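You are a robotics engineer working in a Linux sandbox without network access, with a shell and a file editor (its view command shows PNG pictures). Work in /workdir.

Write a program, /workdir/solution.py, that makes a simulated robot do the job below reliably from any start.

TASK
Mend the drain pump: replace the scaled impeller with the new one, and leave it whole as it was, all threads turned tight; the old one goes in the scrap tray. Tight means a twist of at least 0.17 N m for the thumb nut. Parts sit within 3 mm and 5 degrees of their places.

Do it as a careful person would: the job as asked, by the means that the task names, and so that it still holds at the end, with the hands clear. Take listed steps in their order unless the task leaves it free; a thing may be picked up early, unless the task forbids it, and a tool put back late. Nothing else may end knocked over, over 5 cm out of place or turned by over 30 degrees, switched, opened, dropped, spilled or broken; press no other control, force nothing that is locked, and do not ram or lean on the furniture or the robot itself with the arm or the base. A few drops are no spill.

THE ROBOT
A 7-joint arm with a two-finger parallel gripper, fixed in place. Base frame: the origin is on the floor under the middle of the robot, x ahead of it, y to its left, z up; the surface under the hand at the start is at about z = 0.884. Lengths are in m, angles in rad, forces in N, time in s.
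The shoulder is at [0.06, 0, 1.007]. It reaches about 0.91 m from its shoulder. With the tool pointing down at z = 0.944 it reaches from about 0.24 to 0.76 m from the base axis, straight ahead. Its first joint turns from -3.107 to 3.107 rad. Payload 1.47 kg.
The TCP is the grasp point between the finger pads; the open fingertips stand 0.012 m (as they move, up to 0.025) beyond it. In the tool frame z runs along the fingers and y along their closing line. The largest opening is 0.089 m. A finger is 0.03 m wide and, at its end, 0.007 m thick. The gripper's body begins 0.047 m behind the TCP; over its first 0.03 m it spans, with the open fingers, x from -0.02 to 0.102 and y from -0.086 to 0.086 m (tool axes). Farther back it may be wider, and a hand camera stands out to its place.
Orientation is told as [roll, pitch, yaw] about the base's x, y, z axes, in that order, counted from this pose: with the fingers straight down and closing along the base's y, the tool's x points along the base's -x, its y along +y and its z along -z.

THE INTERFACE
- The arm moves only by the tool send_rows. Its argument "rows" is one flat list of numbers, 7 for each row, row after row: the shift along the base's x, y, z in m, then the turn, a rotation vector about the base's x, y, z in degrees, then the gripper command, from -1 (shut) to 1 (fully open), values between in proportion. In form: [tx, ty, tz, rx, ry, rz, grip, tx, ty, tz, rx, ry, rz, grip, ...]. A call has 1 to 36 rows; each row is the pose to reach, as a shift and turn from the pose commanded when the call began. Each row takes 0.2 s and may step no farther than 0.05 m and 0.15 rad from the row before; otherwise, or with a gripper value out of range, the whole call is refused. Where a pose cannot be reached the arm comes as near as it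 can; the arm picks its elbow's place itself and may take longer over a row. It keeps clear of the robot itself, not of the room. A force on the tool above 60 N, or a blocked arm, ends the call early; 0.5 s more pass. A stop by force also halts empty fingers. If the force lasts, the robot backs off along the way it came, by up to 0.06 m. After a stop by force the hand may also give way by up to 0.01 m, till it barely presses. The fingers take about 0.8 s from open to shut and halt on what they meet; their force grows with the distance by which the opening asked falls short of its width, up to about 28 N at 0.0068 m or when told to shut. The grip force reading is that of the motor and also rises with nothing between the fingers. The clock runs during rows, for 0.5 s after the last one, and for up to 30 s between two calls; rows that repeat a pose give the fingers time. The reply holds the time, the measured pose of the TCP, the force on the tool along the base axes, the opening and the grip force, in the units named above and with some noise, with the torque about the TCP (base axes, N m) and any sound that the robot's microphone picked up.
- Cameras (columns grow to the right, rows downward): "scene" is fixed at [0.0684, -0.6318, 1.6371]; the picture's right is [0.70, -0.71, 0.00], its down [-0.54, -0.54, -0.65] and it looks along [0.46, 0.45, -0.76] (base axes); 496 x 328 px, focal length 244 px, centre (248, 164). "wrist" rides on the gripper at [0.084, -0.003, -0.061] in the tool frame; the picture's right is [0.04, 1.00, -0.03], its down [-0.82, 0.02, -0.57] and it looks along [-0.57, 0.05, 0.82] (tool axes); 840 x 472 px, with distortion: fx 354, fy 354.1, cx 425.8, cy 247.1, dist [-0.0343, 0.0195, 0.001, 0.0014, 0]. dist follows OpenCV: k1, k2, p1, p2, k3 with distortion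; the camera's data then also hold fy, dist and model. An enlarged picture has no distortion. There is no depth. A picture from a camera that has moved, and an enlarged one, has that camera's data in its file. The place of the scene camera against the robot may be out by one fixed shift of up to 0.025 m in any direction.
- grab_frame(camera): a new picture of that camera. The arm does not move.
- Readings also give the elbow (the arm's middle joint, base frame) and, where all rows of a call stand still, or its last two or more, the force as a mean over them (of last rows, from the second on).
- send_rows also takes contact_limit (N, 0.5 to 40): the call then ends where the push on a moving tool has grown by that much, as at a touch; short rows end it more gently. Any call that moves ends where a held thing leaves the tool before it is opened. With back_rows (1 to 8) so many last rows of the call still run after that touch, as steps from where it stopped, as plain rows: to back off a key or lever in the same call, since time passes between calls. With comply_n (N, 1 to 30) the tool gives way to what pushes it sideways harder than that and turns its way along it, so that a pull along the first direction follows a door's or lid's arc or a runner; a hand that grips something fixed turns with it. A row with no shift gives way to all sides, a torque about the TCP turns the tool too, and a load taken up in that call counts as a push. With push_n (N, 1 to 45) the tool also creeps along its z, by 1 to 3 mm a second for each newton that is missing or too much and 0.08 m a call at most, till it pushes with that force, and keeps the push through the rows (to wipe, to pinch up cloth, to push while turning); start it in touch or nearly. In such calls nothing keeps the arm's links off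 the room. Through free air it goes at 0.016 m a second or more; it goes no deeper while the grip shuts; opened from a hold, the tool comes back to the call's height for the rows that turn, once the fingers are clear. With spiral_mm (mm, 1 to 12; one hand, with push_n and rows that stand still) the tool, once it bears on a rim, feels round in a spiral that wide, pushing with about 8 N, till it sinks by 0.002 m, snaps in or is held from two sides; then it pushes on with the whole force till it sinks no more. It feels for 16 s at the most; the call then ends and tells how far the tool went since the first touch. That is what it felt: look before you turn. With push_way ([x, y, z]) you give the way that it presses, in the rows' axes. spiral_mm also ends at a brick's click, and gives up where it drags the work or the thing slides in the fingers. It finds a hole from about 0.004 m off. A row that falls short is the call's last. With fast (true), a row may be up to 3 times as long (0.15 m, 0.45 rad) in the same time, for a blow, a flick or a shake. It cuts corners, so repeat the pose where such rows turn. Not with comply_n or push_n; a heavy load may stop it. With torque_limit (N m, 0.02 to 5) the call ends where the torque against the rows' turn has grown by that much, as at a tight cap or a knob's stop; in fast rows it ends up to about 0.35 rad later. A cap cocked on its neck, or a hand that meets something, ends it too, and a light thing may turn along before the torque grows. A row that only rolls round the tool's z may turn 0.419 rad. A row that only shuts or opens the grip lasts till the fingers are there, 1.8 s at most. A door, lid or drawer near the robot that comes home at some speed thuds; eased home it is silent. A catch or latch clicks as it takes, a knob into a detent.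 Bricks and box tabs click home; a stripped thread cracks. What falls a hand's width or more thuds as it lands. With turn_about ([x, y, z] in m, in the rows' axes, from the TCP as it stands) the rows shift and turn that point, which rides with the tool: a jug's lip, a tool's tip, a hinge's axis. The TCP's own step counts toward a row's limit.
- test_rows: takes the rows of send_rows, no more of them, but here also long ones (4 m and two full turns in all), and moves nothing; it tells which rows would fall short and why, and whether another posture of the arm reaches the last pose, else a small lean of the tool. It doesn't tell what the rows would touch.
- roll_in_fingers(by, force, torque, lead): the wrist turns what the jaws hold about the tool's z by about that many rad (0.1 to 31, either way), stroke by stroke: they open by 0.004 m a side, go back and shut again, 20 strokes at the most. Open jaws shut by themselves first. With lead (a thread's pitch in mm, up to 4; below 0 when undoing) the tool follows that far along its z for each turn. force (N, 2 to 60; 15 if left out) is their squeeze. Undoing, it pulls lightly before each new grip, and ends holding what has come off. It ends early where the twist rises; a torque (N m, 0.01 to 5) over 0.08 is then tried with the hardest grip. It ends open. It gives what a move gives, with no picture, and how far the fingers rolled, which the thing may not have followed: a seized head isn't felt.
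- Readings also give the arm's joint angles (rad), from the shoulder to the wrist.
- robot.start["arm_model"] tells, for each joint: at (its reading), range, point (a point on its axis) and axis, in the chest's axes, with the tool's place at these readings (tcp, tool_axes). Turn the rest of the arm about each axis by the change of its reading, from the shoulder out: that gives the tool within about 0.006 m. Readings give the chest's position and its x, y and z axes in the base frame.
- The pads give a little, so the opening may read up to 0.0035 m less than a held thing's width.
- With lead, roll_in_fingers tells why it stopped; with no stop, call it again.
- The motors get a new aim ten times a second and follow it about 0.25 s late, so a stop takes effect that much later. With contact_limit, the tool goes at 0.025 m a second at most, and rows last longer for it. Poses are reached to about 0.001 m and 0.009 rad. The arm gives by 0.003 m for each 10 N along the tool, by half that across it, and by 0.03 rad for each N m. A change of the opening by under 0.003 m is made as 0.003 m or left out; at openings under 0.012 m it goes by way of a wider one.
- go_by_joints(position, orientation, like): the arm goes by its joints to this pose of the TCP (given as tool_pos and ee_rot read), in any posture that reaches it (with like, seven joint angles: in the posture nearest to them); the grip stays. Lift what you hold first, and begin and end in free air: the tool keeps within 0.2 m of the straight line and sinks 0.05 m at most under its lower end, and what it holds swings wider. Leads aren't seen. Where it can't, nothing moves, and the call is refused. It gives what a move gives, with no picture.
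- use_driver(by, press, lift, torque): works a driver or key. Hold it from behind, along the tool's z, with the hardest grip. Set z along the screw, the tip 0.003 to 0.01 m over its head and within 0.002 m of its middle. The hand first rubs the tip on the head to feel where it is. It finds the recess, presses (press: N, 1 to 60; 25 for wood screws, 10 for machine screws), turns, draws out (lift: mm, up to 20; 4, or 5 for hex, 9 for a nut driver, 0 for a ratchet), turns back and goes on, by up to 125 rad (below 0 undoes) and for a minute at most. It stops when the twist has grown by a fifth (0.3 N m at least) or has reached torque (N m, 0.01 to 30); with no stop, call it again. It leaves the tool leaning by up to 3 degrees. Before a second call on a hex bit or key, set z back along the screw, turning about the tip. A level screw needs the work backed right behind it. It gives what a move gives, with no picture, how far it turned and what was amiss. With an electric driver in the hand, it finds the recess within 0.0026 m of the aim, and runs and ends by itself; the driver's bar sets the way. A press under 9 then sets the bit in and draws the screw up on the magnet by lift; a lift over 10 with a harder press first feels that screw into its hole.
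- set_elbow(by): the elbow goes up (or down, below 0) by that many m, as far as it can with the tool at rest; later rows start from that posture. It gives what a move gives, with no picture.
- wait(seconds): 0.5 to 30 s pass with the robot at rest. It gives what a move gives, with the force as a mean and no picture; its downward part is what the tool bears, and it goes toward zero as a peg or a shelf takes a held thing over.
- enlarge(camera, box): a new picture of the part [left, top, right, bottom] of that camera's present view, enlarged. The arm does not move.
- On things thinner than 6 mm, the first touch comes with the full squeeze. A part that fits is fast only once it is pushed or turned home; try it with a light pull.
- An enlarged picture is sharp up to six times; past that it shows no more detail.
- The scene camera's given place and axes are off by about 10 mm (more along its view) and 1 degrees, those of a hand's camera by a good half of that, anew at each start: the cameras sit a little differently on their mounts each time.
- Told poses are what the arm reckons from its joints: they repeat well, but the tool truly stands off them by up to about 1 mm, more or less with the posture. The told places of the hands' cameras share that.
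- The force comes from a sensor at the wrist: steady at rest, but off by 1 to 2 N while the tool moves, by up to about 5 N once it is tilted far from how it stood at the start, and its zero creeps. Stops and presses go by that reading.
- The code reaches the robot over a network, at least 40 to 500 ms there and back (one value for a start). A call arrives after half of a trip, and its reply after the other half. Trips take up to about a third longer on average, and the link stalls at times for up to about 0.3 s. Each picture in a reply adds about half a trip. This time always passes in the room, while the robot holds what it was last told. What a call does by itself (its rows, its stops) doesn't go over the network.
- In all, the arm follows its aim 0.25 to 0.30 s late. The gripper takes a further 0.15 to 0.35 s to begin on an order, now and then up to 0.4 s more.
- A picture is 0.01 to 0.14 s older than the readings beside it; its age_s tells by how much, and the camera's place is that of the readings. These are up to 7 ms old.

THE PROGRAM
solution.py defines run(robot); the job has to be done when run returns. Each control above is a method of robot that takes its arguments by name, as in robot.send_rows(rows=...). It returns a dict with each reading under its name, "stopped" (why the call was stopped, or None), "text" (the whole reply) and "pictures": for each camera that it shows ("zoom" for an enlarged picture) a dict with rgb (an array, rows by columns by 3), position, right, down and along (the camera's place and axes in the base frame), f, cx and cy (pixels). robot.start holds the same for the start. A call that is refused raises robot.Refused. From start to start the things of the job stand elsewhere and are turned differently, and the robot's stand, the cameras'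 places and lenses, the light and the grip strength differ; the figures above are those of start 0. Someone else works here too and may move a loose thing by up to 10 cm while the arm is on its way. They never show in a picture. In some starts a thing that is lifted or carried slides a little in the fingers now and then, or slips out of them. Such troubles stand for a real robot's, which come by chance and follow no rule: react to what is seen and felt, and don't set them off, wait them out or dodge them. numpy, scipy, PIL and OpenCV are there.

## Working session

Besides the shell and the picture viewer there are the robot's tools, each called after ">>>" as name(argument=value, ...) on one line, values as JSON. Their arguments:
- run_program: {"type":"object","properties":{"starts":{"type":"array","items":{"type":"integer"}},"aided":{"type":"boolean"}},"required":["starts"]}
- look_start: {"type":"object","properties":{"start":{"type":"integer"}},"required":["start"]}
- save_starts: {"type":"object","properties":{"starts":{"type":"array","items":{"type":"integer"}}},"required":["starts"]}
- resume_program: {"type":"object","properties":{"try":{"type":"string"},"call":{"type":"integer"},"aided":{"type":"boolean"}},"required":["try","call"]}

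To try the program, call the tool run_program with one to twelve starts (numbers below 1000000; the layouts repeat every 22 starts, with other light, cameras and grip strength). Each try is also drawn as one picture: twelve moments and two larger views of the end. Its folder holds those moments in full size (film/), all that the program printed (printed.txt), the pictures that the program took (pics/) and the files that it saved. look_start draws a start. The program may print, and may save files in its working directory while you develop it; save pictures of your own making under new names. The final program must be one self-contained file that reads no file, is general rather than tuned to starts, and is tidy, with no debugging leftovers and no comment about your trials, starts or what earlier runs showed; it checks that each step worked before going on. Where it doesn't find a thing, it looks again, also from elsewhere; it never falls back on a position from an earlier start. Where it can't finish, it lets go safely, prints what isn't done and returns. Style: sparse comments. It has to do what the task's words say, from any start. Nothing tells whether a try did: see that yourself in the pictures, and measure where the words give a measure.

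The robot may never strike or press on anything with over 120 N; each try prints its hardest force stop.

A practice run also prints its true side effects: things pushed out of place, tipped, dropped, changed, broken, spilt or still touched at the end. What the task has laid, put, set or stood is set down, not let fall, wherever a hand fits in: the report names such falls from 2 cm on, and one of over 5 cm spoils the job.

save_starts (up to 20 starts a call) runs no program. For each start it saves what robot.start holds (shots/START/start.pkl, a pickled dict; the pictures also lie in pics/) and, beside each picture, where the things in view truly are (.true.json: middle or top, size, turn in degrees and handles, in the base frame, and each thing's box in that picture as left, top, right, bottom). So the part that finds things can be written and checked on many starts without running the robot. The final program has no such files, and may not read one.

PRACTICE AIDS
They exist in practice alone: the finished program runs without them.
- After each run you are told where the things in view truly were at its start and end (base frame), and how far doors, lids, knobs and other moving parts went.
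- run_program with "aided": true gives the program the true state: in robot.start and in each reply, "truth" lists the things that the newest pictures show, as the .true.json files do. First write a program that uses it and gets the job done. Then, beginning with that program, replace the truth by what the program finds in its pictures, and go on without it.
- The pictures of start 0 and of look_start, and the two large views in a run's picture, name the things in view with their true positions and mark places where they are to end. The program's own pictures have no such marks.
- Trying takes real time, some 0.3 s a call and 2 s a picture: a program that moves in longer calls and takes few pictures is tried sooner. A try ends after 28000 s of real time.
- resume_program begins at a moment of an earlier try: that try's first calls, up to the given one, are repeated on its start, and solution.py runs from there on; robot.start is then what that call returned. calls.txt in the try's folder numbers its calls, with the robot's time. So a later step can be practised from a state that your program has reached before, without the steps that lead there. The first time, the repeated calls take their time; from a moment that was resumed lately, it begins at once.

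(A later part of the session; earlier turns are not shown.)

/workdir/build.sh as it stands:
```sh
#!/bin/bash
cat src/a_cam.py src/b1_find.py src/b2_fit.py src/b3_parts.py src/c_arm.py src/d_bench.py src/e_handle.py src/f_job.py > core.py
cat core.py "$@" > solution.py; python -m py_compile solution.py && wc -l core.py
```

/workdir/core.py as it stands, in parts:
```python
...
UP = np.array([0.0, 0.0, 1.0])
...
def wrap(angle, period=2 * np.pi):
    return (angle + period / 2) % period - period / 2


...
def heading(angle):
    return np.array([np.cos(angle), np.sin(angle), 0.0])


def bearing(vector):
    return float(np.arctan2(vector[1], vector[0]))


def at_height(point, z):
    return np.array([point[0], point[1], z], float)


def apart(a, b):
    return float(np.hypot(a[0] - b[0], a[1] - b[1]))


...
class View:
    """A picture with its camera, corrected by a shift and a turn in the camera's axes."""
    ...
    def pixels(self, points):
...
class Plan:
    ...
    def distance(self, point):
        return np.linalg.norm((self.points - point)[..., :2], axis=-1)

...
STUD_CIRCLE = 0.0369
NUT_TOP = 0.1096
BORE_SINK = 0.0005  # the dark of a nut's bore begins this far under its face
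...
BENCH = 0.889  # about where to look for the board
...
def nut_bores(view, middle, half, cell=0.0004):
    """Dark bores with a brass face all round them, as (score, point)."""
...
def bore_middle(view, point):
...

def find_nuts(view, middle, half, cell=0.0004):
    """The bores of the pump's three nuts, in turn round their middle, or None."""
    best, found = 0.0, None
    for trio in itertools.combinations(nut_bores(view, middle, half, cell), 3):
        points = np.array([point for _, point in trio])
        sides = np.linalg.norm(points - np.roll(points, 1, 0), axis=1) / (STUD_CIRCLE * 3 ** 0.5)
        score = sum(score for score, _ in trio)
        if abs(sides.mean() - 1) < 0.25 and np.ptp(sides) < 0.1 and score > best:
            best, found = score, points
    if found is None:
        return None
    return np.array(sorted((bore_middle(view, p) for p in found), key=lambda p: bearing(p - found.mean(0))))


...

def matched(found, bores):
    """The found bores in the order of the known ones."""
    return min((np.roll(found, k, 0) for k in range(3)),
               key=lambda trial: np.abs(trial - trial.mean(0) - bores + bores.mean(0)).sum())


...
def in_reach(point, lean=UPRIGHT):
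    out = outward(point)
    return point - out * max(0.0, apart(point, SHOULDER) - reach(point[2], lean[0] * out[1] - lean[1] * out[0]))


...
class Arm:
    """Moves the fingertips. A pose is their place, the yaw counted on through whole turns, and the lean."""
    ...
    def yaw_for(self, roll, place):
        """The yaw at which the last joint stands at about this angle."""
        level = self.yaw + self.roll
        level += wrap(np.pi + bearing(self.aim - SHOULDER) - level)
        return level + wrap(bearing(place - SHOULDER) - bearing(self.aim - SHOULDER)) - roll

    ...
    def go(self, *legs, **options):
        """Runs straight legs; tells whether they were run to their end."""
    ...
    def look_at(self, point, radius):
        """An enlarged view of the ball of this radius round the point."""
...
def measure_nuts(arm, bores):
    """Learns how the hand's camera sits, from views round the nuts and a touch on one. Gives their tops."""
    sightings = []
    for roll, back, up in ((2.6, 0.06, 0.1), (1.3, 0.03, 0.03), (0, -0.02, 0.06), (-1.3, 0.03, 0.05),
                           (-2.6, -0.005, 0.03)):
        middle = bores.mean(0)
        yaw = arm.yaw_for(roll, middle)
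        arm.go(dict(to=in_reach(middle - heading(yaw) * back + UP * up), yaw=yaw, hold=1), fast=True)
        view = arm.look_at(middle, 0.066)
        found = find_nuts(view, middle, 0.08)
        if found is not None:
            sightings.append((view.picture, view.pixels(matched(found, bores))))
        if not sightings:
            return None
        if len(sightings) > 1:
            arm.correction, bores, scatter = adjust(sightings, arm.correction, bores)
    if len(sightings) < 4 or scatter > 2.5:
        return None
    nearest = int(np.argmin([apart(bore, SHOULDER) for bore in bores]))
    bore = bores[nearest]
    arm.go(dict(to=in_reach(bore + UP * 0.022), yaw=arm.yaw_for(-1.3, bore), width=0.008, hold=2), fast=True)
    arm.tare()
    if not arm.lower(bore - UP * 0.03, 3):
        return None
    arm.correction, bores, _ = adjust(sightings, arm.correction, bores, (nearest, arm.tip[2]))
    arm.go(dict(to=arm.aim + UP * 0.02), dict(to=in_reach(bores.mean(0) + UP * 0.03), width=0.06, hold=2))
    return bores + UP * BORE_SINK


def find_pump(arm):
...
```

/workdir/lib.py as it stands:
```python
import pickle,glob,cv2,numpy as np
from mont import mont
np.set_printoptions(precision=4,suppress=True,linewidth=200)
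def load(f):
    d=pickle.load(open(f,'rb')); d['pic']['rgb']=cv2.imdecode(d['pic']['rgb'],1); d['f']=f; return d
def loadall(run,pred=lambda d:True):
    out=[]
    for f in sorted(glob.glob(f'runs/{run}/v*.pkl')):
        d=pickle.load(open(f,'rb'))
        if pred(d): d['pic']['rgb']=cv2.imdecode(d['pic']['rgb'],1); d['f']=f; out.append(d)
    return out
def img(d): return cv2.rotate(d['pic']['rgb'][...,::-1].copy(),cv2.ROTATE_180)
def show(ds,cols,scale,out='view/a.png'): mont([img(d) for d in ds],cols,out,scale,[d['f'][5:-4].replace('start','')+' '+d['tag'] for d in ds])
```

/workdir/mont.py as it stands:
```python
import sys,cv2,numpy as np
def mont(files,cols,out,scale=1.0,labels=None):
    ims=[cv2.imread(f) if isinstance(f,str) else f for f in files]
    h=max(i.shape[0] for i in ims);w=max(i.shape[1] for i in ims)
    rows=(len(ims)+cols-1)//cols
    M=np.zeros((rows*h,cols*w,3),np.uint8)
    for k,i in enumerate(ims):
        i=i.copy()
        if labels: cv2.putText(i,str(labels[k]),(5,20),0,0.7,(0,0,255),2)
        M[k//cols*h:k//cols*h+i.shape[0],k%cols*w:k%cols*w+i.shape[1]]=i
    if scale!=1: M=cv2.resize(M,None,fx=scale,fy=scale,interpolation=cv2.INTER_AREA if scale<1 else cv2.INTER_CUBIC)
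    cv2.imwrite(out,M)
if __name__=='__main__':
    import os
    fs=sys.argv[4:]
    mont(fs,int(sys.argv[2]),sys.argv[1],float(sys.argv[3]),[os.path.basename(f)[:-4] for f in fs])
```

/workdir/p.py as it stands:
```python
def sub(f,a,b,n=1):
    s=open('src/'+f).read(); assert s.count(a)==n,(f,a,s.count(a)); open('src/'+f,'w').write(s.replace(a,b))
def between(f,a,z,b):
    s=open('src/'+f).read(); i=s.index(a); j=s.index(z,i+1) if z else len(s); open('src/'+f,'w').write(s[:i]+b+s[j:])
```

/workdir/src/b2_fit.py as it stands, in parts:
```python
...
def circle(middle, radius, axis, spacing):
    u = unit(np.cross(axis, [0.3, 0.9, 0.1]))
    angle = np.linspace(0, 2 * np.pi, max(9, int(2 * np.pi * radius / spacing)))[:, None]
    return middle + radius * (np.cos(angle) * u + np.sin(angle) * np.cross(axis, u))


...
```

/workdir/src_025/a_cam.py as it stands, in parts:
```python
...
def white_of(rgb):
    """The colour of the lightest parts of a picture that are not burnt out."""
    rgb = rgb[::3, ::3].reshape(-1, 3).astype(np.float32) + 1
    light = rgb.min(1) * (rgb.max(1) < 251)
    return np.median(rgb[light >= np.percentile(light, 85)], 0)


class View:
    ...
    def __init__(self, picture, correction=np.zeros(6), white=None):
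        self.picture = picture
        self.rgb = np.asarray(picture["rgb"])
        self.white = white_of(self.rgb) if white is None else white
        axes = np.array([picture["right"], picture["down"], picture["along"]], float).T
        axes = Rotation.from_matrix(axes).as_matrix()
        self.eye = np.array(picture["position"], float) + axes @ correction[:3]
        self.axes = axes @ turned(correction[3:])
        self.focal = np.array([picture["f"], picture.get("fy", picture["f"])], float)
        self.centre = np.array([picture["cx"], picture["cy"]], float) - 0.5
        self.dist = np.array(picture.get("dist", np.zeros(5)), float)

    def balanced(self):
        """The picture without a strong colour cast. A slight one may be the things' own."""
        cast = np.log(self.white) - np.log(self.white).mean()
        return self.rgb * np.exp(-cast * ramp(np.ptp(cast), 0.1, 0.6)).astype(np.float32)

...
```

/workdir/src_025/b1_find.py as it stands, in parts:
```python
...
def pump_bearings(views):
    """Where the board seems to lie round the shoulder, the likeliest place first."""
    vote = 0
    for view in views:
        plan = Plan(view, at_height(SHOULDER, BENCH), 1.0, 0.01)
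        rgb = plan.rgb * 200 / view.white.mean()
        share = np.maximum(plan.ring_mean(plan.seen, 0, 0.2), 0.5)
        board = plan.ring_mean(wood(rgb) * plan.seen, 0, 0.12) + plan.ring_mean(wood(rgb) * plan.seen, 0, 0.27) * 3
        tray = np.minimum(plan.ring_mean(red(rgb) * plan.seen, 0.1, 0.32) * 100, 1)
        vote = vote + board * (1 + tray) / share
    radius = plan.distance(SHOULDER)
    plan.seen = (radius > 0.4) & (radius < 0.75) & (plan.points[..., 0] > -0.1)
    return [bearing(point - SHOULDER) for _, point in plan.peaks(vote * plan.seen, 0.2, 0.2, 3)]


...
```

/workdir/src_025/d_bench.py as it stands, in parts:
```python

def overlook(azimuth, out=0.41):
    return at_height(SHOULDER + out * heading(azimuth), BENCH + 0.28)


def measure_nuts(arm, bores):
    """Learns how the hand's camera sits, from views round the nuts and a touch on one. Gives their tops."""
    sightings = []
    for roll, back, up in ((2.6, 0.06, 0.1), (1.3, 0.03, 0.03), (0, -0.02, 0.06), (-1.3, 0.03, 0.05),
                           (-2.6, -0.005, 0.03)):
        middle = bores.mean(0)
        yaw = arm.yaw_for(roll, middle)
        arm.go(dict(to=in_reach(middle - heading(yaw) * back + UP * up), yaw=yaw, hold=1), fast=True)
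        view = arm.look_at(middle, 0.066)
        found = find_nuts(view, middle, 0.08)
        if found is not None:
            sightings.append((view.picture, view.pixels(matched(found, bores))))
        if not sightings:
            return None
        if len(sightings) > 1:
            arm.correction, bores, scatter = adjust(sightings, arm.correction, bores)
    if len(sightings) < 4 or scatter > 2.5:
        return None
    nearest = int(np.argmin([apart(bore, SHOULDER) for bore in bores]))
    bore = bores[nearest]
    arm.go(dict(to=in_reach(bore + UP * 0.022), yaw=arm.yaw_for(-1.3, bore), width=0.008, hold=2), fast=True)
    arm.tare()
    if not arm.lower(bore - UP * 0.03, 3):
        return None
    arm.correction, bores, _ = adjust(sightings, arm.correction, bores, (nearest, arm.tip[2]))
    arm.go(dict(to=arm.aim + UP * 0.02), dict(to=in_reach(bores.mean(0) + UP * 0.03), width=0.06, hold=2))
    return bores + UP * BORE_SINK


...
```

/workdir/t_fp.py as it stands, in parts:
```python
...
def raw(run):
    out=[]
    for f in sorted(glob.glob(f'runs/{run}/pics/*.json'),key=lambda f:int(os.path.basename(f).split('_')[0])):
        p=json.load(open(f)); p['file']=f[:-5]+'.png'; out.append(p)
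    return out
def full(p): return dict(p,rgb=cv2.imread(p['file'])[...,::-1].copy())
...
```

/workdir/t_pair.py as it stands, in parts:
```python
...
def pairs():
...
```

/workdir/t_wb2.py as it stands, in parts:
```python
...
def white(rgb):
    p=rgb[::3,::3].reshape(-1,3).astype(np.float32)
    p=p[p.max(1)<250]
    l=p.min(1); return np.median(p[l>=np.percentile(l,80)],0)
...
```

```bash
cd /workdir && cp core.py core_old.py && python - <<'E'
from p import *
between('b1_find.py','def find_nuts(','def matched(','''def spacings(bores):
    """How far the three bores lie from each other, in parts of the usual distance."""
    return np.linalg.norm(bores - np.roll(bores, 1, 0), axis=1) / (STUD_CIRCLE * 3 ** 0.5)


def find_nuts(view, middle, half, cell=0.0004):
    """The bores of the pump's three nuts, in turn round their middle, or None."""
    best, found = 0.0, None
    for trio in itertools.combinations(nut_bores(view, middle, half, cell), 3):
        points = np.array([point for _, point in trio])
        sides, score = spacings(points), sum(score for score, _ in trio)
        if 0.72 < sides.mean() < 1.4 and np.ptp(sides) < 0.1 * sides.mean() and score > best:
            best, found = score, points
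    if found is None:
        return None
    return np.array(sorted((bore_middle(view, p) for p in found), key=lambda p: bearing(p - found.mean(0))))


def adjust(sightings, correction, bores, touched=None):
    """Fits the camera's error on its mount, and the three bores, to (picture, pixels) pairs."""
    def misfit(x):
        points, heights = x[6:].reshape(3, 3), x[8::3]
        seen = [(View(picture, x[:6]).pixels(points) - pixels).ravel() for picture, pixels in sightings]
        felt = 0.0 if touched is None else (heights[touched[0]] + BORE_SINK - touched[1]) / 0.0001
        return np.hstack([*seen, felt, x[:3] / 0.007, x[3:6] / 0.012, (spacings(points) - 1) / 0.05,
                          (heights - heights.mean()) / 0.003, (heights.mean() - BENCH - NUT_TOP) / 0.012])

    fit = least_squares(misfit, np.concatenate([correction, bores.ravel()]), x_scale=0.001)
    return fit.x[:6], fit.x[6:].reshape(3, 3), float(np.std(fit.fun[:6 * len(sightings)]))


''')
between('d_bench.py','    sightings = []\n','    if len(sightings) < 4','''    sightings = {}
    for roll, back, up in 2 * ((2.6, 0.06, 0.1), (1.3, 0.03, 0.03), (0, -0.02, 0.06), (-1.3, 0.03, 0.05),
                               (-2.6, -0.005, 0.03)):
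        if roll in sightings:
            continue
        middle = bores.mean(0)
        yaw = arm.yaw_for(roll, middle)
        arm.go(dict(to=in_reach(middle - heading(yaw) * back + UP * up), yaw=yaw, hold=1), fast=True)
        view = arm.look_at(middle, 0.066 if len(sightings) > 1 else 0.08)
        found = find_nuts(view, middle, 0.11)
        if found is not None:
            sightings[roll] = view.picture, view.pixels(matched(found, bores))
            arm.correction, bores, scatter = adjust(sightings.values(), arm.correction, bores)
        elif not sightings:
            return None
''')
sub('d_bench.py','adjust(sightings, arm.correction, bores, (nearest','adjust(sightings.values(), arm.correction, bores, (nearest')
E
cat p.py; ./build.sh; sed -n 5,45p src/d_bench.py; grep -n "^def " src/b1_find.py | tail -6
```

```text
def sub(f,a,b,n=1):
    s=open('src/'+f).read(); assert s.count(a)==n,(f,a,s.count(a)); open('src/'+f,'w').write(s.replace(a,b))
def between(f,a,z,b):
    s=open('src/'+f).read(); i=s.index(a); j=s.index(z,i+1) if z else len(s); open('src/'+f,'w').write(s[:i]+b+s[j:])
1803 core.py


def measure_nuts(arm, bores):
    """Learns how the hand's camera sits, from views round the nuts and a touch on one. Gives their tops."""
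    sightings = {}
    for roll, back, up in 2 * ((2.6, 0.06, 0.1), (1.3, 0.03, 0.03), (0, -0.02, 0.06), (-1.3, 0.03, 0.05),
                               (-2.6, -0.005, 0.03)):
        if roll in sightings:
            continue
        middle = bores.mean(0)
        yaw = arm.yaw_for(roll, middle)
        arm.go(dict(to=in_reach(middle - heading(yaw) * back + UP * up), yaw=yaw, hold=1), fast=True)
        view = arm.look_at(middle, 0.066 if len(sightings) > 1 else 0.08)
        found = find_nuts(view, middle, 0.11)
        if found is not None:
            sightings[roll] = view.picture, view.pixels(matched(found, bores))
            arm.correction, bores, scatter = adjust(sightings.values(), arm.correction, bores)
        elif not sightings:
            return None
    if len(sightings) < 4 or scatter > 2.5:
        return None
    nearest = int(np.argmin([apart(bore, SHOULDER) for bore in bores]))
    bore = bores[nearest]
    arm.go(dict(to=in_reach(bore + UP * 0.022), yaw=arm.yaw_for(-1.3, bore), width=0.008, hold=2), fast=True)
    arm.tare()
    if not arm.lower(bore - UP * 0.03, 3):
        return None
    arm.correction, bores, _ = adjust(sightings.values(), arm.correction, bores, (nearest, arm.tip[2]))
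    arm.go(dict(to=arm.aim + UP * 0.02), dict(to=in_reach(bores.mean(0) + UP * 0.03), width=0.06, hold=2))
    return bores + UP * BORE_SINK


def find_pump(arm):
    azimuths = pump_bearings([View(picture) for picture in arm.robot.start["pictures"].values()]) or [0.0]
    for azimuth, aside in itertools.product(azimuths, (0.0, -0.3, 0.3)):
        arm.correction, arm.white = np.zeros(6), None
        if not arm.go_upright(overlook(azimuth + aside), azimuth + aside + 0.4):
            continue
        view = arm.look()
        arm.white = view.white
        bores = find_nuts(view, at_height(SHOULDER + 0.6 * heading(azimuth), BENCH + NUT_TOP), 0.22, 0.0008)
96:def nut_bores(view, middle, half, cell=0.0004):
106:def bore_middle(view, point):
120:def spacings(bores):
125:def find_nuts(view, middle, half, cell=0.0004):
138:def adjust(sightings, correction, bores, touched=None):
151:def matched(found, bores):
```

```bash
cd /workdir && nproc && cat > t_mc.py <<'E'
import sys, importlib, numpy as np, cv2, json
from multiprocessing import Pool
from scipy.spatial.transform import Rotation as Ro
cv2.setNumThreads(1)
LENS=json.load(open('runs/026_start160/pics/003_wrist.json'))
CP=np.array([0.084,-0.003,-0.061]); CA=Ro.from_matrix(np.array([[0.04,1,-0.03],[-0.82,0.02,-0.57],[-0.57,0.05,0.82]]).T).as_matrix()
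def trial(a):
    name,seed,k=a; c=importlib.import_module(name); g=np.random.default_rng(seed)
    corr=g.normal(size=6)*[.0036,.0036,.0065,.0066,.0066,.0066]*k; size=g.uniform(.95,1.07); board=g.uniform(.876,.903)
    az=g.uniform(-1.1,1.1); mid=c.at_height(c.SHOULDER+g.uniform(.52,.68)*c.heading(az),board+.1096*size); yaw=az+g.uniform(-.5,.5)
    N=np.array([mid+.0369*size*c.heading(yaw+i*2*np.pi/3)+c.UP*g.uniform(0,.001) for i in range(3)])
    ca=CA@Ro.from_rotvec(g.normal(size=3)*.04).as_matrix(); f=g.uniform(340,385)
    c.pump_bearings=lambda v:[az+g.uniform(-.15,.15)]
    class F:
        Refused=KeyError
        def __init__(s): s.pos=np.array([.35,0,1.19]); s.R=Ro.identity(); s.roll=2.3; s.fz=0; s.n=0; s.low=9; s.start=dict(s.read(),pictures=dict(wrist=s.pic()))
        def read(s): return {'tool_pos':s.pos.copy(),'ee_rot':s.R.as_euler('xyz'),'wrist_force':[0,0,s.fz],'ft_torque':[0,0,0],'opening':.089,'joint angles':[0,0,0,0,0,0,s.roll],'text':'','stopped':None}
        def pic(s,**k):
            A=s.R.as_matrix()@c.TOOL_DOWN; r,d,l=(A@ca).T; p=dict(LENS,f=f,fy=f,position=s.pos+A@CP,right=r,down=d,along=l,rgb=np.full((472,840,3),150,np.uint8)); p.update(k)
            v=c.View(p,corr); im=p['rgb']
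            for n in N:
                for rad,dz,col in ((.012*size,0,(170,130,40)),(.0028*size,-.0005,(10,8,5))): cv2.fillConvexPoly(im,(v.pixels(c.circle(n+c.UP*dz,rad,c.UP,.0005))*16).astype(np.int32),col,cv2.LINE_AA,4)
            for side in (-1,1):
                q=s.pos+np.array([(x,side*(.0445+y*(.007+.3*h)),.012-h) for x in (-.015,.015) for y in (0,1) for h in (0,.06)])@A.T
                cv2.fillConvexPoly(im,cv2.convexHull(v.pixels(q).astype(np.int32)),(40,40,40))
            return p
        def go_by_joints(s,position,orientation,like): s.pos=np.array(position); s.R=Ro.from_euler('xyz',orientation); s.roll=like[6]; return s.read()
        def send_rows(s,rows,**o):
            p0,R0=s.pos,s.R
            for r in np.reshape(rows,(-1,7)):
                p=p0+r[:3]; R=Ro.from_rotvec(r[3:6],degrees=True)*R0; s.roll+=-(R*s.R.inv()).as_rotvec()[2]+c.wrap(c.bearing(p-c.SHOULDER)-c.bearing(s.pos-c.SHOULDER)); s.pos,s.R=p,R
                if 'contact_limit' not in o and r[6]>.9: s.low=min(s.low,p[2]-.012-N[:,2].max())
            s.fz=0
            if 'contact_limit' in o: s.pos[2]=min(N,key=lambda n:c.apart(n,s.pos))[2]+c.FINGER; s.fz=5
            return s.read()
        def grab_frame(s,camera): s.n+=1; return dict(pictures=dict(wrist=s.pic()))
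        def enlarge(s,camera,box):
            s.n+=1; z=472/(box[3]-box[1]); mx,my=(box[0]+box[2])/2,(box[1]+box[3])/2; mx=np.clip(mx,420/z,840-420/z)
            return dict(pictures=dict(zoom=s.pic(f=f*z,fy=f*z,dist=[0]*5,cx=420+(LENS['cx']-mx)*z,cy=236+(LENS['cy']-my)*z)))
    r=F()
    try: tops=c.find_pump(c.Arm(r))
    except c.Trouble: return np.nan,r.n,r.low
    return max(np.linalg.norm(N-t,axis=1).min() for t in tops),r.n,r.low
if __name__=='__main__':
    for name in sys.argv[3:]:
        R=np.array(Pool(4).map(trial,[(name,s,float(sys.argv[2])) for s in range(int(sys.argv[1]))]))
        print(name,'failed',np.isnan(R[:,0]).sum(),'err mm med/max %.2f %.2f'%(1e3*np.nanmedian(R[:,0]),1e3*np.nanmax(R[:,0])),'pictures',dict(zip(*[x.astype(int).tolist() for x in np.unique(R[:,1],return_counts=True)])),'least clearance %.0f'%(1e3*R[:,2].min()))
E
time OMP_NUM_THREADS=1 timeout 570 python t_mc.py 100 1.5 core_old core
```

```text
2
core_old failed 4 err mm med/max 0.05 1.60 pictures {3: 1, 6: 80, 7: 15, 13: 2, 18: 2} least clearance 16
core failed 1 err mm med/max 0.06 1.18 pictures {6: 72, 7: 24, 8: 2, 9: 1, 17: 1} least clearance 24
real	9m6.794s
user	17m47.576s
sys	0m6.456s
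```

```bash
cd /workdir && grep -n "white" src/[a-f]*.py | grep -v dbg | cut -c1-150; python - <<'E'
from p import *
sub('a_cam.py','''        self.picture = picture
        self.rgb = np.asarray(picture["rgb"])
        self.white = white_of(self.rgb) if white is None else white
''','''        self.picture, self.rgb, self.white = picture, np.asarray(picture["rgb"]), white
''')
sub('a_cam.py','''        cast = np.log(self.white) - np.log(self.white).mean()
''','''        cast = np.log(white_of(self.rgb) if self.white is None else self.white)
        cast -= cast.mean()
''')
sub('b1_find.py','view.white.mean()','white_of(view.rgb).mean()')
sub('d_bench.py','arm.white = view.white','arm.white = white_of(view.rgb)')
sub('b1_find.py','''    best, found = 0.0, None''','''    highest, found = 0.0, None''')
sub('b1_find.py','''score > best:
            best, found''','''score > highest:
            highest, found''')
E
./build.sh; sed -i "s/^        print(name,'failed'/        print([(i,*np.round(x,4).tolist()) for i,x in enumerate(R) if not x[0]<.0005 or x[1]>7]); print(name,'failed'/" t_mc.py; time OMP_NUM_THREADS=1 timeout 570 python t_mc.py 100 1.5 core
```

```text
src/a_cam.py:63:def white_of(rgb):
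src/a_cam.py:73:    def __init__(self, picture, correction=np.zeros(6), white=None):
src/a_cam.py:76:        self.white = white_of(self.rgb) if white is None else white
src/a_cam.py:87:        cast = np.log(self.white) - np.log(self.white).mean()
src/b1_find.py:86:        rgb = plan.rgb * 200 / view.white.mean()
src/c_arm.py:57:        self.correction, self.white = np.zeros(6), None
src/c_arm.py:209:        return View(self.robot.grab_frame(camera="wrist")["pictures"]["wrist"], self.correction, self.white)
src/c_arm.py:220:        return View(self.robot.enlarge(camera="wrist", box=box)["pictures"]["zoom"], self.correction, self.white)
src/d_bench.py:40:        arm.correction, arm.white = np.zeros(6), None
src/d_bench.py:44:        arm.white = view.white
1802 core.py
[(19, 0.0005, 9.0, 0.0416), (35, 0.0012, 8.0, 0.0424), (63, nan, 17.0, 0.0277), (72, 0.0001, 8.0, 0.0482)]
core failed 1 err mm med/max 0.06 1.18 pictures {6: 72, 7: 24, 8: 2, 9: 1, 17: 1} least clearance 24
real	0m31.578s
user	0m57.869s
sys	0m4.230s
```

```bash
cd /workdir && python - <<'E'
import t_mc, core, cv2, numpy as np
ims=[]; plain=core.find_nuts
def fn(view,middle,half,cell=0.0004):
    f=plain(view,middle,half,cell); im=cv2.resize(view.rgb[...,::-1],(224,126)); cv2.putText(im,str(f is not None),(3,15),0,.5,(0,0,255)); ims.append(im); return f
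core.find_nuts=fn; rows=[]
for s in (63,35,19,1,2,3):
    ims.clear(); print(t_mc.trial(('core',s,1.5))); rows.append(np.hstack(ims[:6]))
cv2.imwrite('view/a.png',np.vstack(rows))
E
```

```text
(nan, 17, np.float64(0.027691261723243543))
(np.float64(0.0011839255668145104), 8, np.float64(0.042383173303526034))
(np.float64(0.00045372638516306155), 9, np.float64(0.04162279986860806))
(np.float64(4.9232587078375984e-05), 6, np.float64(0.04069845010067774))
(np.float64(4.912176277400845e-05), 6, np.float64(0.04086746884651504))
(np.float64(1.7706019963794252e-05), 6, np.float64(0.051822768060212354))
```

View /workdir/view/a.png

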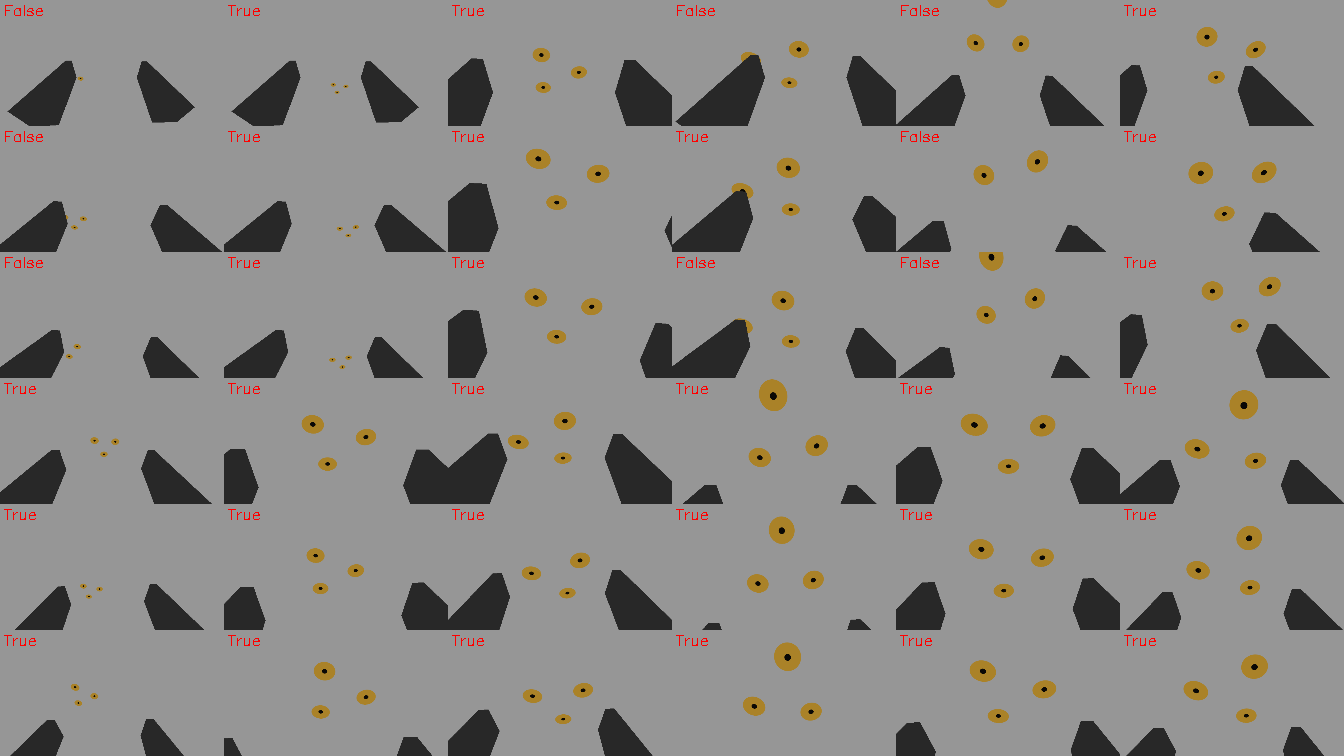

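```bash
cd /workdir && cat > t_rp.py <<'E'
"""Replays the first views of all debug runs through old and new nut measuring."""
import sys,glob,pickle,numpy as np,cv2,core,core_old
from lib import load
from multiprocessing import Pool
cv2.setNumThreads(1)
def one(r):
    ds=[load(f) for f in sorted(glob.glob(r+'/v*.pkl'))[:9]]
    if 'tag' not in ds[0]: return None
    ov=[d for d in ds if d['tag'].startswith('find_pump')]; vs=[d for d in ds if d['tag'].startswith('measure_nuts')]
    if not ov or len(vs)!=5: return None
    out=[]; low=[]
    for c in (core_old,core):
        v=c.View(ov[-1]['pic']); w=c.white_of(v.rgb); az=c.bearing(vs[0]['tip']-c.SHOULDER)
        B=c.find_nuts(v,c.at_height(c.SHOULDER+.6*c.heading(az),c.BENCH+c.NUT_TOP),.22,.0008); corr=np.zeros(6); S=[]
        if B is None: return r,'no overview',c.__name__
        if c is core: o=min(s for s,p in c.nut_bores(v,B.mean(0),.22,.0008) if np.linalg.norm(B-p,axis=1).min()<.003)
        for d in vs:
            v=c.View(d['pic'],corr,w); m=B.mean(0); f=c.find_nuts(v,m,.11 if c is core else .08)
            if f is None: continue
            if c is core: low.append(min(s for s,p in c.nut_bores(v,m,.11) if np.linalg.norm(f-p,axis=1).min()<.003))
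            S.append((v.picture,v.pixels(c.matched(f,B))))
            if len(S)>(c is core_old): corr,B,sc=c.adjust(S,corr,B)
        out.append((corr,B,sc,len(S)))
    return r[5:],out[0][3],out[1][3],round(out[1][2],2),round(1e3*np.abs(out[0][1]-out[1][1]).max(),2),round(min(low),2),round(o,2)
if __name__=='__main__':
    runs={r.split('start')[1]:r for r in sorted(glob.glob('runs/01[4-9]*')+glob.glob('runs/02[0-5]*')) if glob.glob(r+'/v0002.pkl')}
    R=[x for x in Pool(2).map(one,runs.values()) if x]; print([x for x in R if len(x)<4]); R=[x for x in R if len(x)>4]
    print(len(R),'fewer views',[x[:3] for x in R if min(x[1:3])<5])
    for k,n in ((3,'scatter'),(4,'diff mm')): print(n,sorted(float(x[k]) for x in R)[-8:])
    for k,n in ((5,'least score'),(6,'overview score')): print(n,sorted(x[k] for x in R)[:12])
E
time OMP_NUM_THREADS=1 timeout 570 python t_rp.py
```

```text
[]
52 fewer views [('015_start72', 4, 5)]
scatter [0.45, 0.45, 0.53, 0.54, 0.55, 0.56, 0.69, 0.69]
diff mm [3.28, 3.47, 3.66, 4.01, 4.64, 4.71, 4.97, 5.22]
least score [0.48, 0.48, 0.64, 0.64, 0.74, 0.78, 0.78, 0.78, 0.79, 0.79, 0.79, 0.8]
overview score [0.31, 0.32, 0.32, 0.33, 0.35, 0.36, 0.41, 0.42, 0.45, 0.46, 0.47, 0.47]
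real	2m4.044s
user	3m45.681s
sys	0m3.660s
```

```bash
cd /workdir && python - <<'E'
from p import *
between('b1_find.py','def find_nuts(','    if found is None:','''def find_nuts(view, middle, half, cell=0.0004, evenness=0.6):
    """The bores of the pump's three nuts, in turn round their middle, or None if one is much less plain to see."""
    highest, found = 0.0, None
    for trio in itertools.combinations(nut_bores(view, middle, half, cell), 3):
        scores, points = (np.array(column) for column in zip(*trio))
        sides = spacings(points)
        regular = 0.72 < sides.mean() < 1.4 and np.ptp(sides) < 0.1 * sides.mean()
        if regular and scores.min() > evenness * scores.max() and scores.sum() > highest:
            highest, found = scores.sum(), points
''')
between('d_bench.py','    sightings = {}\n','        middle = bores.mean(0)','''    sightings = []
    for roll, back, up in VIEWPOINTS:
''')
sub('d_bench.py','''            sightings[roll] = view.picture, view.pixels(matched(found, bores))
''','''            sightings.append((view.picture, view.pixels(matched(found, bores))))
''')
sub('d_bench.py','''        elif not sightings:
            return None
''','''        if len(sightings) in (0, 5):
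            break
''')
sub('d_bench.py','sightings.values()','sightings',2)
sub('d_bench.py','''

def overlook(''','''

# Angle of the last joint, and how far the tips stand back from the nuts and over them. The last five are spares.
VIEWPOINTS = ((2.6, 0.06, 0.1), (1.3, 0.03, 0.03), (0, -0.02, 0.06), (-1.3, 0.03, 0.05), (-2.6, -0.005, 0.03),
              (-2.2, 0.02, 0.06), (-0.8, 0.02, 0.08), (0.2, 0.02, 0.07), (1, 0.02, 0.08), (2.2, 0.01, 0.05))


def overlook(''')
sub('d_bench.py','BENCH + NUT_TOP), 0.22, 0.0008)','BENCH + NUT_TOP), 0.22, 0.0008, 0)')
sub('d_bench.py','(0.0, -0.3, 0.3)','(0.0, -0.3, 0.3, -0.15)')
E
./build.sh; OMP_NUM_THREADS=1 timeout 300 python t_mc.py 400 1.7 core | cut -c1-900; sed -i 's/        out.append((corr,B,sc,len(S)))/        z=out[0][1][0,2]+c.BORE_SINK if out else B[0,2]; corr,B,_=c.adjust(S,corr,B,(0,z)); out.append((corr,B,sc,len(S)))/; s/,.22,.0008); corr=/,.22,.0008,*[0][:c is core]); corr=/' t_rp.py; OMP_NUM_THREADS=1 timeout 270 python t_rp.py
```

```text
1805 core.py
[(19, 0.0002, 9.0, 0.0427), (34, nan, 7.0, 0.0942), (35, 0.0002, 9.0, 0.0414), (63, 0.0003, 9.0, 0.0257), (72, 0.0001, 8.0, 0.0485), (109, 0.0001, 8.0, 0.0357), (118, 0.0002, 8.0, 0.0357), (123, 0.0001, 8.0, 0.0519), (158, 0.0004, 8.0, 0.0255), (165, 0.0002, 8.0, 0.0314), (166, 0.0002, 8.0, 0.0494), (173, 0.0003, 9.0, 0.0461), (182, 0.0002, 8.0, 0.0494), (186, 0.0003, 8.0, 0.0504), (203, 0.0003, 8.0, 0.0481), (205, 0.0002, 10.0, 0.0497), (207, 0.0006, 7.0, 0.0479), (228, 0.0003, 9.0, 0.0332), (276, 0.0001, 8.0, 0.0366), (312, 0.0004, 8.0, 0.0448), (321, 0.0004, 8.0, 0.0334), (324, 0.0005, 10.0, 0.0315), (327, 0.0003, 8.0, 0.0388), (347, 0.0004, 8.0, 0.0305), (348, 0.0002, 8.0, 0.0348), (378, 0.0003, 8.0, 0.0463), (387, 0.0002, 9.0, 0.0414), (392, 0.0012, 8.0, 0.0447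)]
core failed 1 err mm med/max 0.07 1.21 pictures {6: 290, 7: 84, 8: 18, 9: 6, 10: 2} least clearance 21
[]
52 fewer views [('015_start72', 4, 5), ('018_start51', 5, 4), ('024_start137', 5, 4)]
scatter [0.45, 0.45, 0.53, 0.54, 0.55, 0.56, 0.69, 0.69]
diff mm [0.03, 0.04, 0.04, 0.04, 0.04, 0.08, 0.09, 0.25]
least score [0.64, 0.64, 0.74, 0.76, 0.78, 0.78, 0.78, 0.79, 0.79, 0.79, 0.8, 0.8]
overview score [0.31, 0.32, 0.32, 0.33, 0.35, 0.36, 0.41, 0.42, 0.45, 0.46, 0.47, 0.47]
```

```bash
cd /workdir && python - <<'E'
import t_mc, core, cv2, numpy as np
ims=[]; plain=core.find_nuts
def fn(view,*a):
    f=plain(view,*a); im=cv2.resize(view.rgb[...,::-1],(192,108)); cv2.putText(im,str(f is not None),(3,15),0,.5,(0,0,255)); ims.append(im); return f
core.find_nuts=fn; rows=[]
for s in (34,392):
    ims.clear(); print(t_mc.trial(('core',s,1.7))); rows.append(np.hstack(ims[:7]))
cv2.imwrite('view/a.png',np.vstack(rows))
E
python - <<'E'
import json,glob,numpy as np
A=np.array([[np.degrees(np.arccos(-json.load(open(f))['along'][2])),json.load(open(f))['f'],json.load(open(f))['cy']] for f in glob.glob('/workdir/runs/0[12]*/pics/000_wrist.json')]); print(A.mean(0),A.std(0),A.min(0),A.max(0))
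E
```

```text
(nan, 7, np.float64(0.09424332683660985))
(np.float64(0.0012135739827438413), 8, np.float64(0.044689622858159916))
[ 30.34969793 349.45595238 235.81190476] [ 2.46753975 26.58256836  6.8365336 ] [ 26.19459697 297.5        221.8       ] [ 35.80625051 407.2        250.2       ]
```

View /workdir/view/a.png

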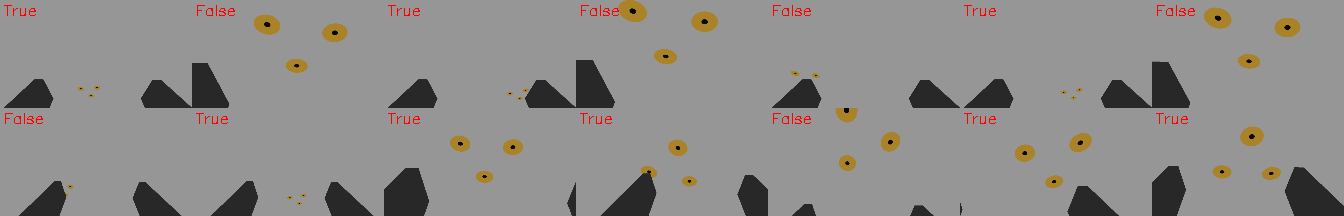

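```bash
cd /workdir && sed -i 's/g.normal(size=3)\*.04).as_matrix(); f=g.uniform(340,385)/g.normal(size=3)*.043+[-.08,0,0]).as_matrix(); f=g.uniform(295,410)/' t_mc.py && python -c "
import t_mc,numpy as np
from scipy.spatial.transform import Rotation as Ro
print(np.degrees(np.arccos((t_mc.CA@Ro.from_rotvec([-.08,0,0]).as_matrix())[2,2])))"; OMP_NUM_THREADS=1 timeout 400 python t_mc.py 500 1.3 core | tail -1; cat > t_m.py <<'E'
"""python t_m.py run lo hi [step]: montage of a clean run's pictures by call number."""
from t_fp import *
run=sys.argv[1]; P=raw(run)[2:]
calls=[l.split() for l in open(f'runs/{run}/calls.txt')]; N=[(int(c[0]),c[1]) for c in calls if c[3] in('grab_frame','enlarge')]
assert len(N)==len(P),(len(N),len(P))
if len(sys.argv)==2: print([n for (n,t),p in zip(N,P) if 'wrist' in p['file']]); sys.exit()
ims=[]
for a in sys.argv[2:]:
    lo,hi=map(int,a.split(':'))
    for (n,t),p in zip(N,P):
        if lo<=n<=hi:
            im=cv2.rotate(cv2.imread(p['file']),cv2.ROTATE_180); im=cv2.resize(im[:,140:700],(224,189),interpolation=cv2.INTER_AREA); cv2.putText(im,f'{n}',(3,14),0,.5,(0,0,255)); ims.append(im)
ims+=[0*ims[0]]*(-len(ims)%6)
cv2.imwrite('view/a.png',np.vstack([np.hstack(ims[i:i+6]) for i in range(0,len(ims),6)][:7])); print(len(ims))
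E
python t_m.py 026_start161
```

```text
39.452563717505754
core failed 0 err mm med/max 0.07 1.81 pictures {6: 299, 7: 159, 8: 30, 9: 5, 10: 2, 11: 5} least clearance 26
[2, 20, 22, 28, 87, 142, 195, 197, 225, 238, 248, 250, 278, 298, 308, 318, 321, 324, 354, 398, 427, 440, 442, 470, 498, 521, 550, 578, 603, 605, 626, 628, 646, 648, 716, 729, 731, 800, 841, 1247]
```

```bash
cd /workdir && sed -i 's/+\[-.08,0,0\]/+[.08,0,0]/' t_mc.py; OMP_NUM_THREADS=1 timeout 400 python t_mc.py 500 1.3 core | tail -1; python t_m.py 026_start161 185:280
```

```text
core failed 1 err mm med/max 0.06 1.05 pictures {4: 1, 6: 395, 7: 85, 8: 14, 9: 3, 10: 2} least clearance 25
36
```

View /workdir/view/a.png

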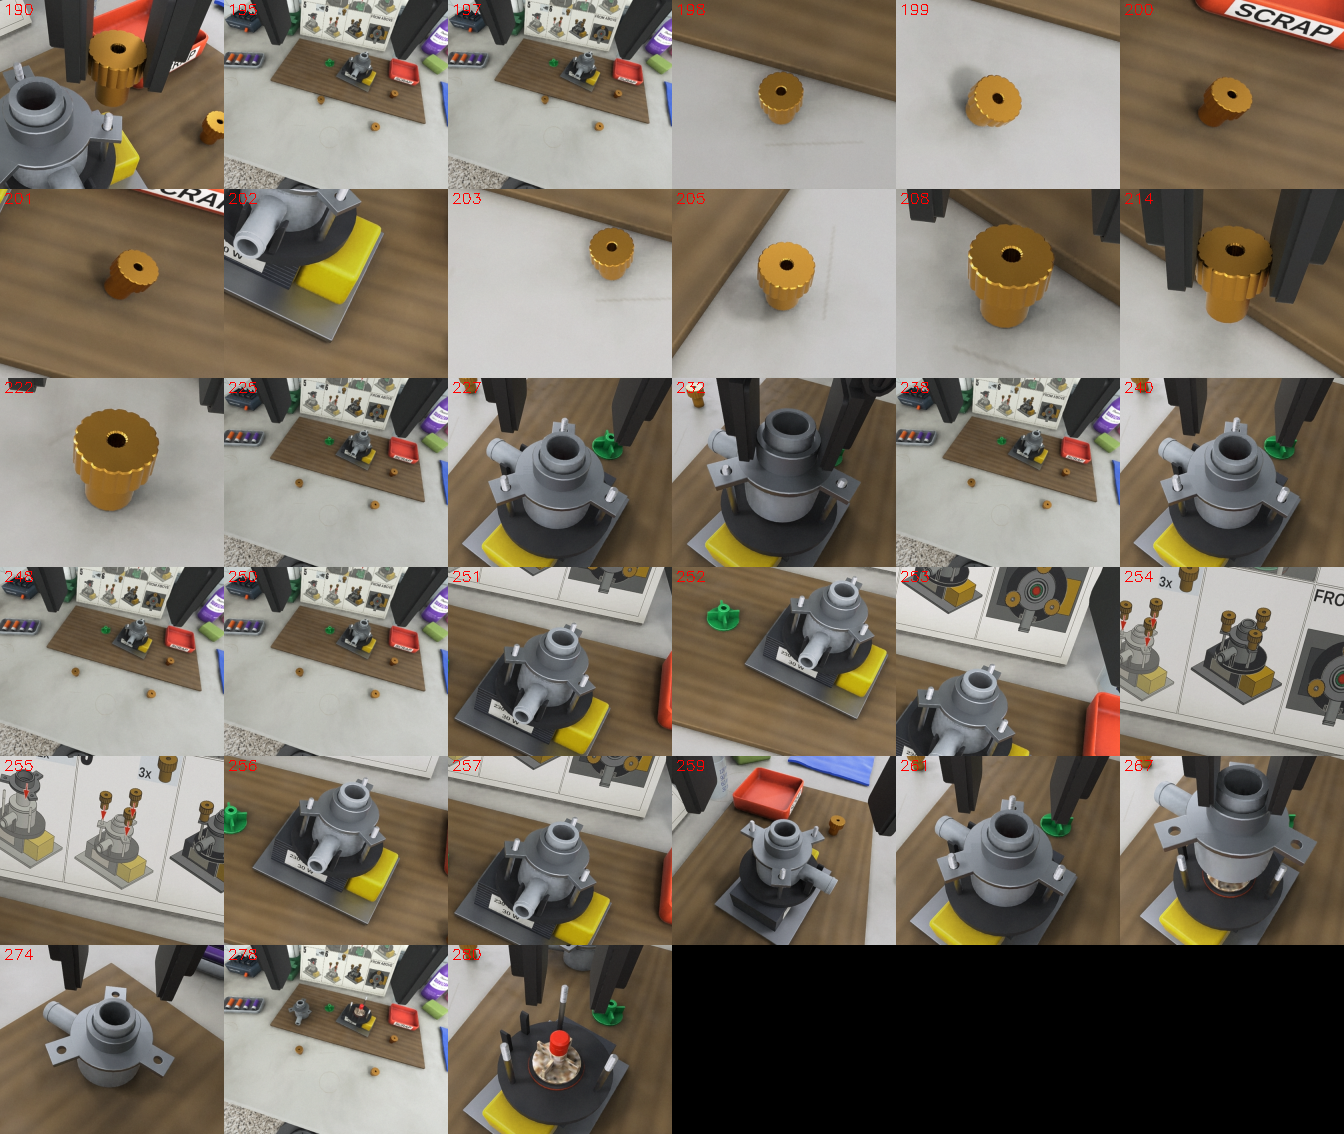

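```bash
cd /workdir && python - <<'E'
import sys; sys.argv=['x','026_start161']
from t_fp import *
run='026_start161'; P=raw(run)[2:]
calls=[l.split() for l in open(f'runs/{run}/calls.txt')]; N=[int(c[0]) for c in calls if c[3] in('grab_frame','enlarge')]
keep=[n for n,p in zip(N,P) if 427<=n<=800 and 'zoom' in p['file'] and n-1 not in N and n+1 not in N]
print(len(keep)); open('/tmp/k','w').write(' '.join(f'{n}:{n}' for n in keep))
E
python t_m.py 026_start161 $(cat /tmp/k)
```

```text
51
54
```

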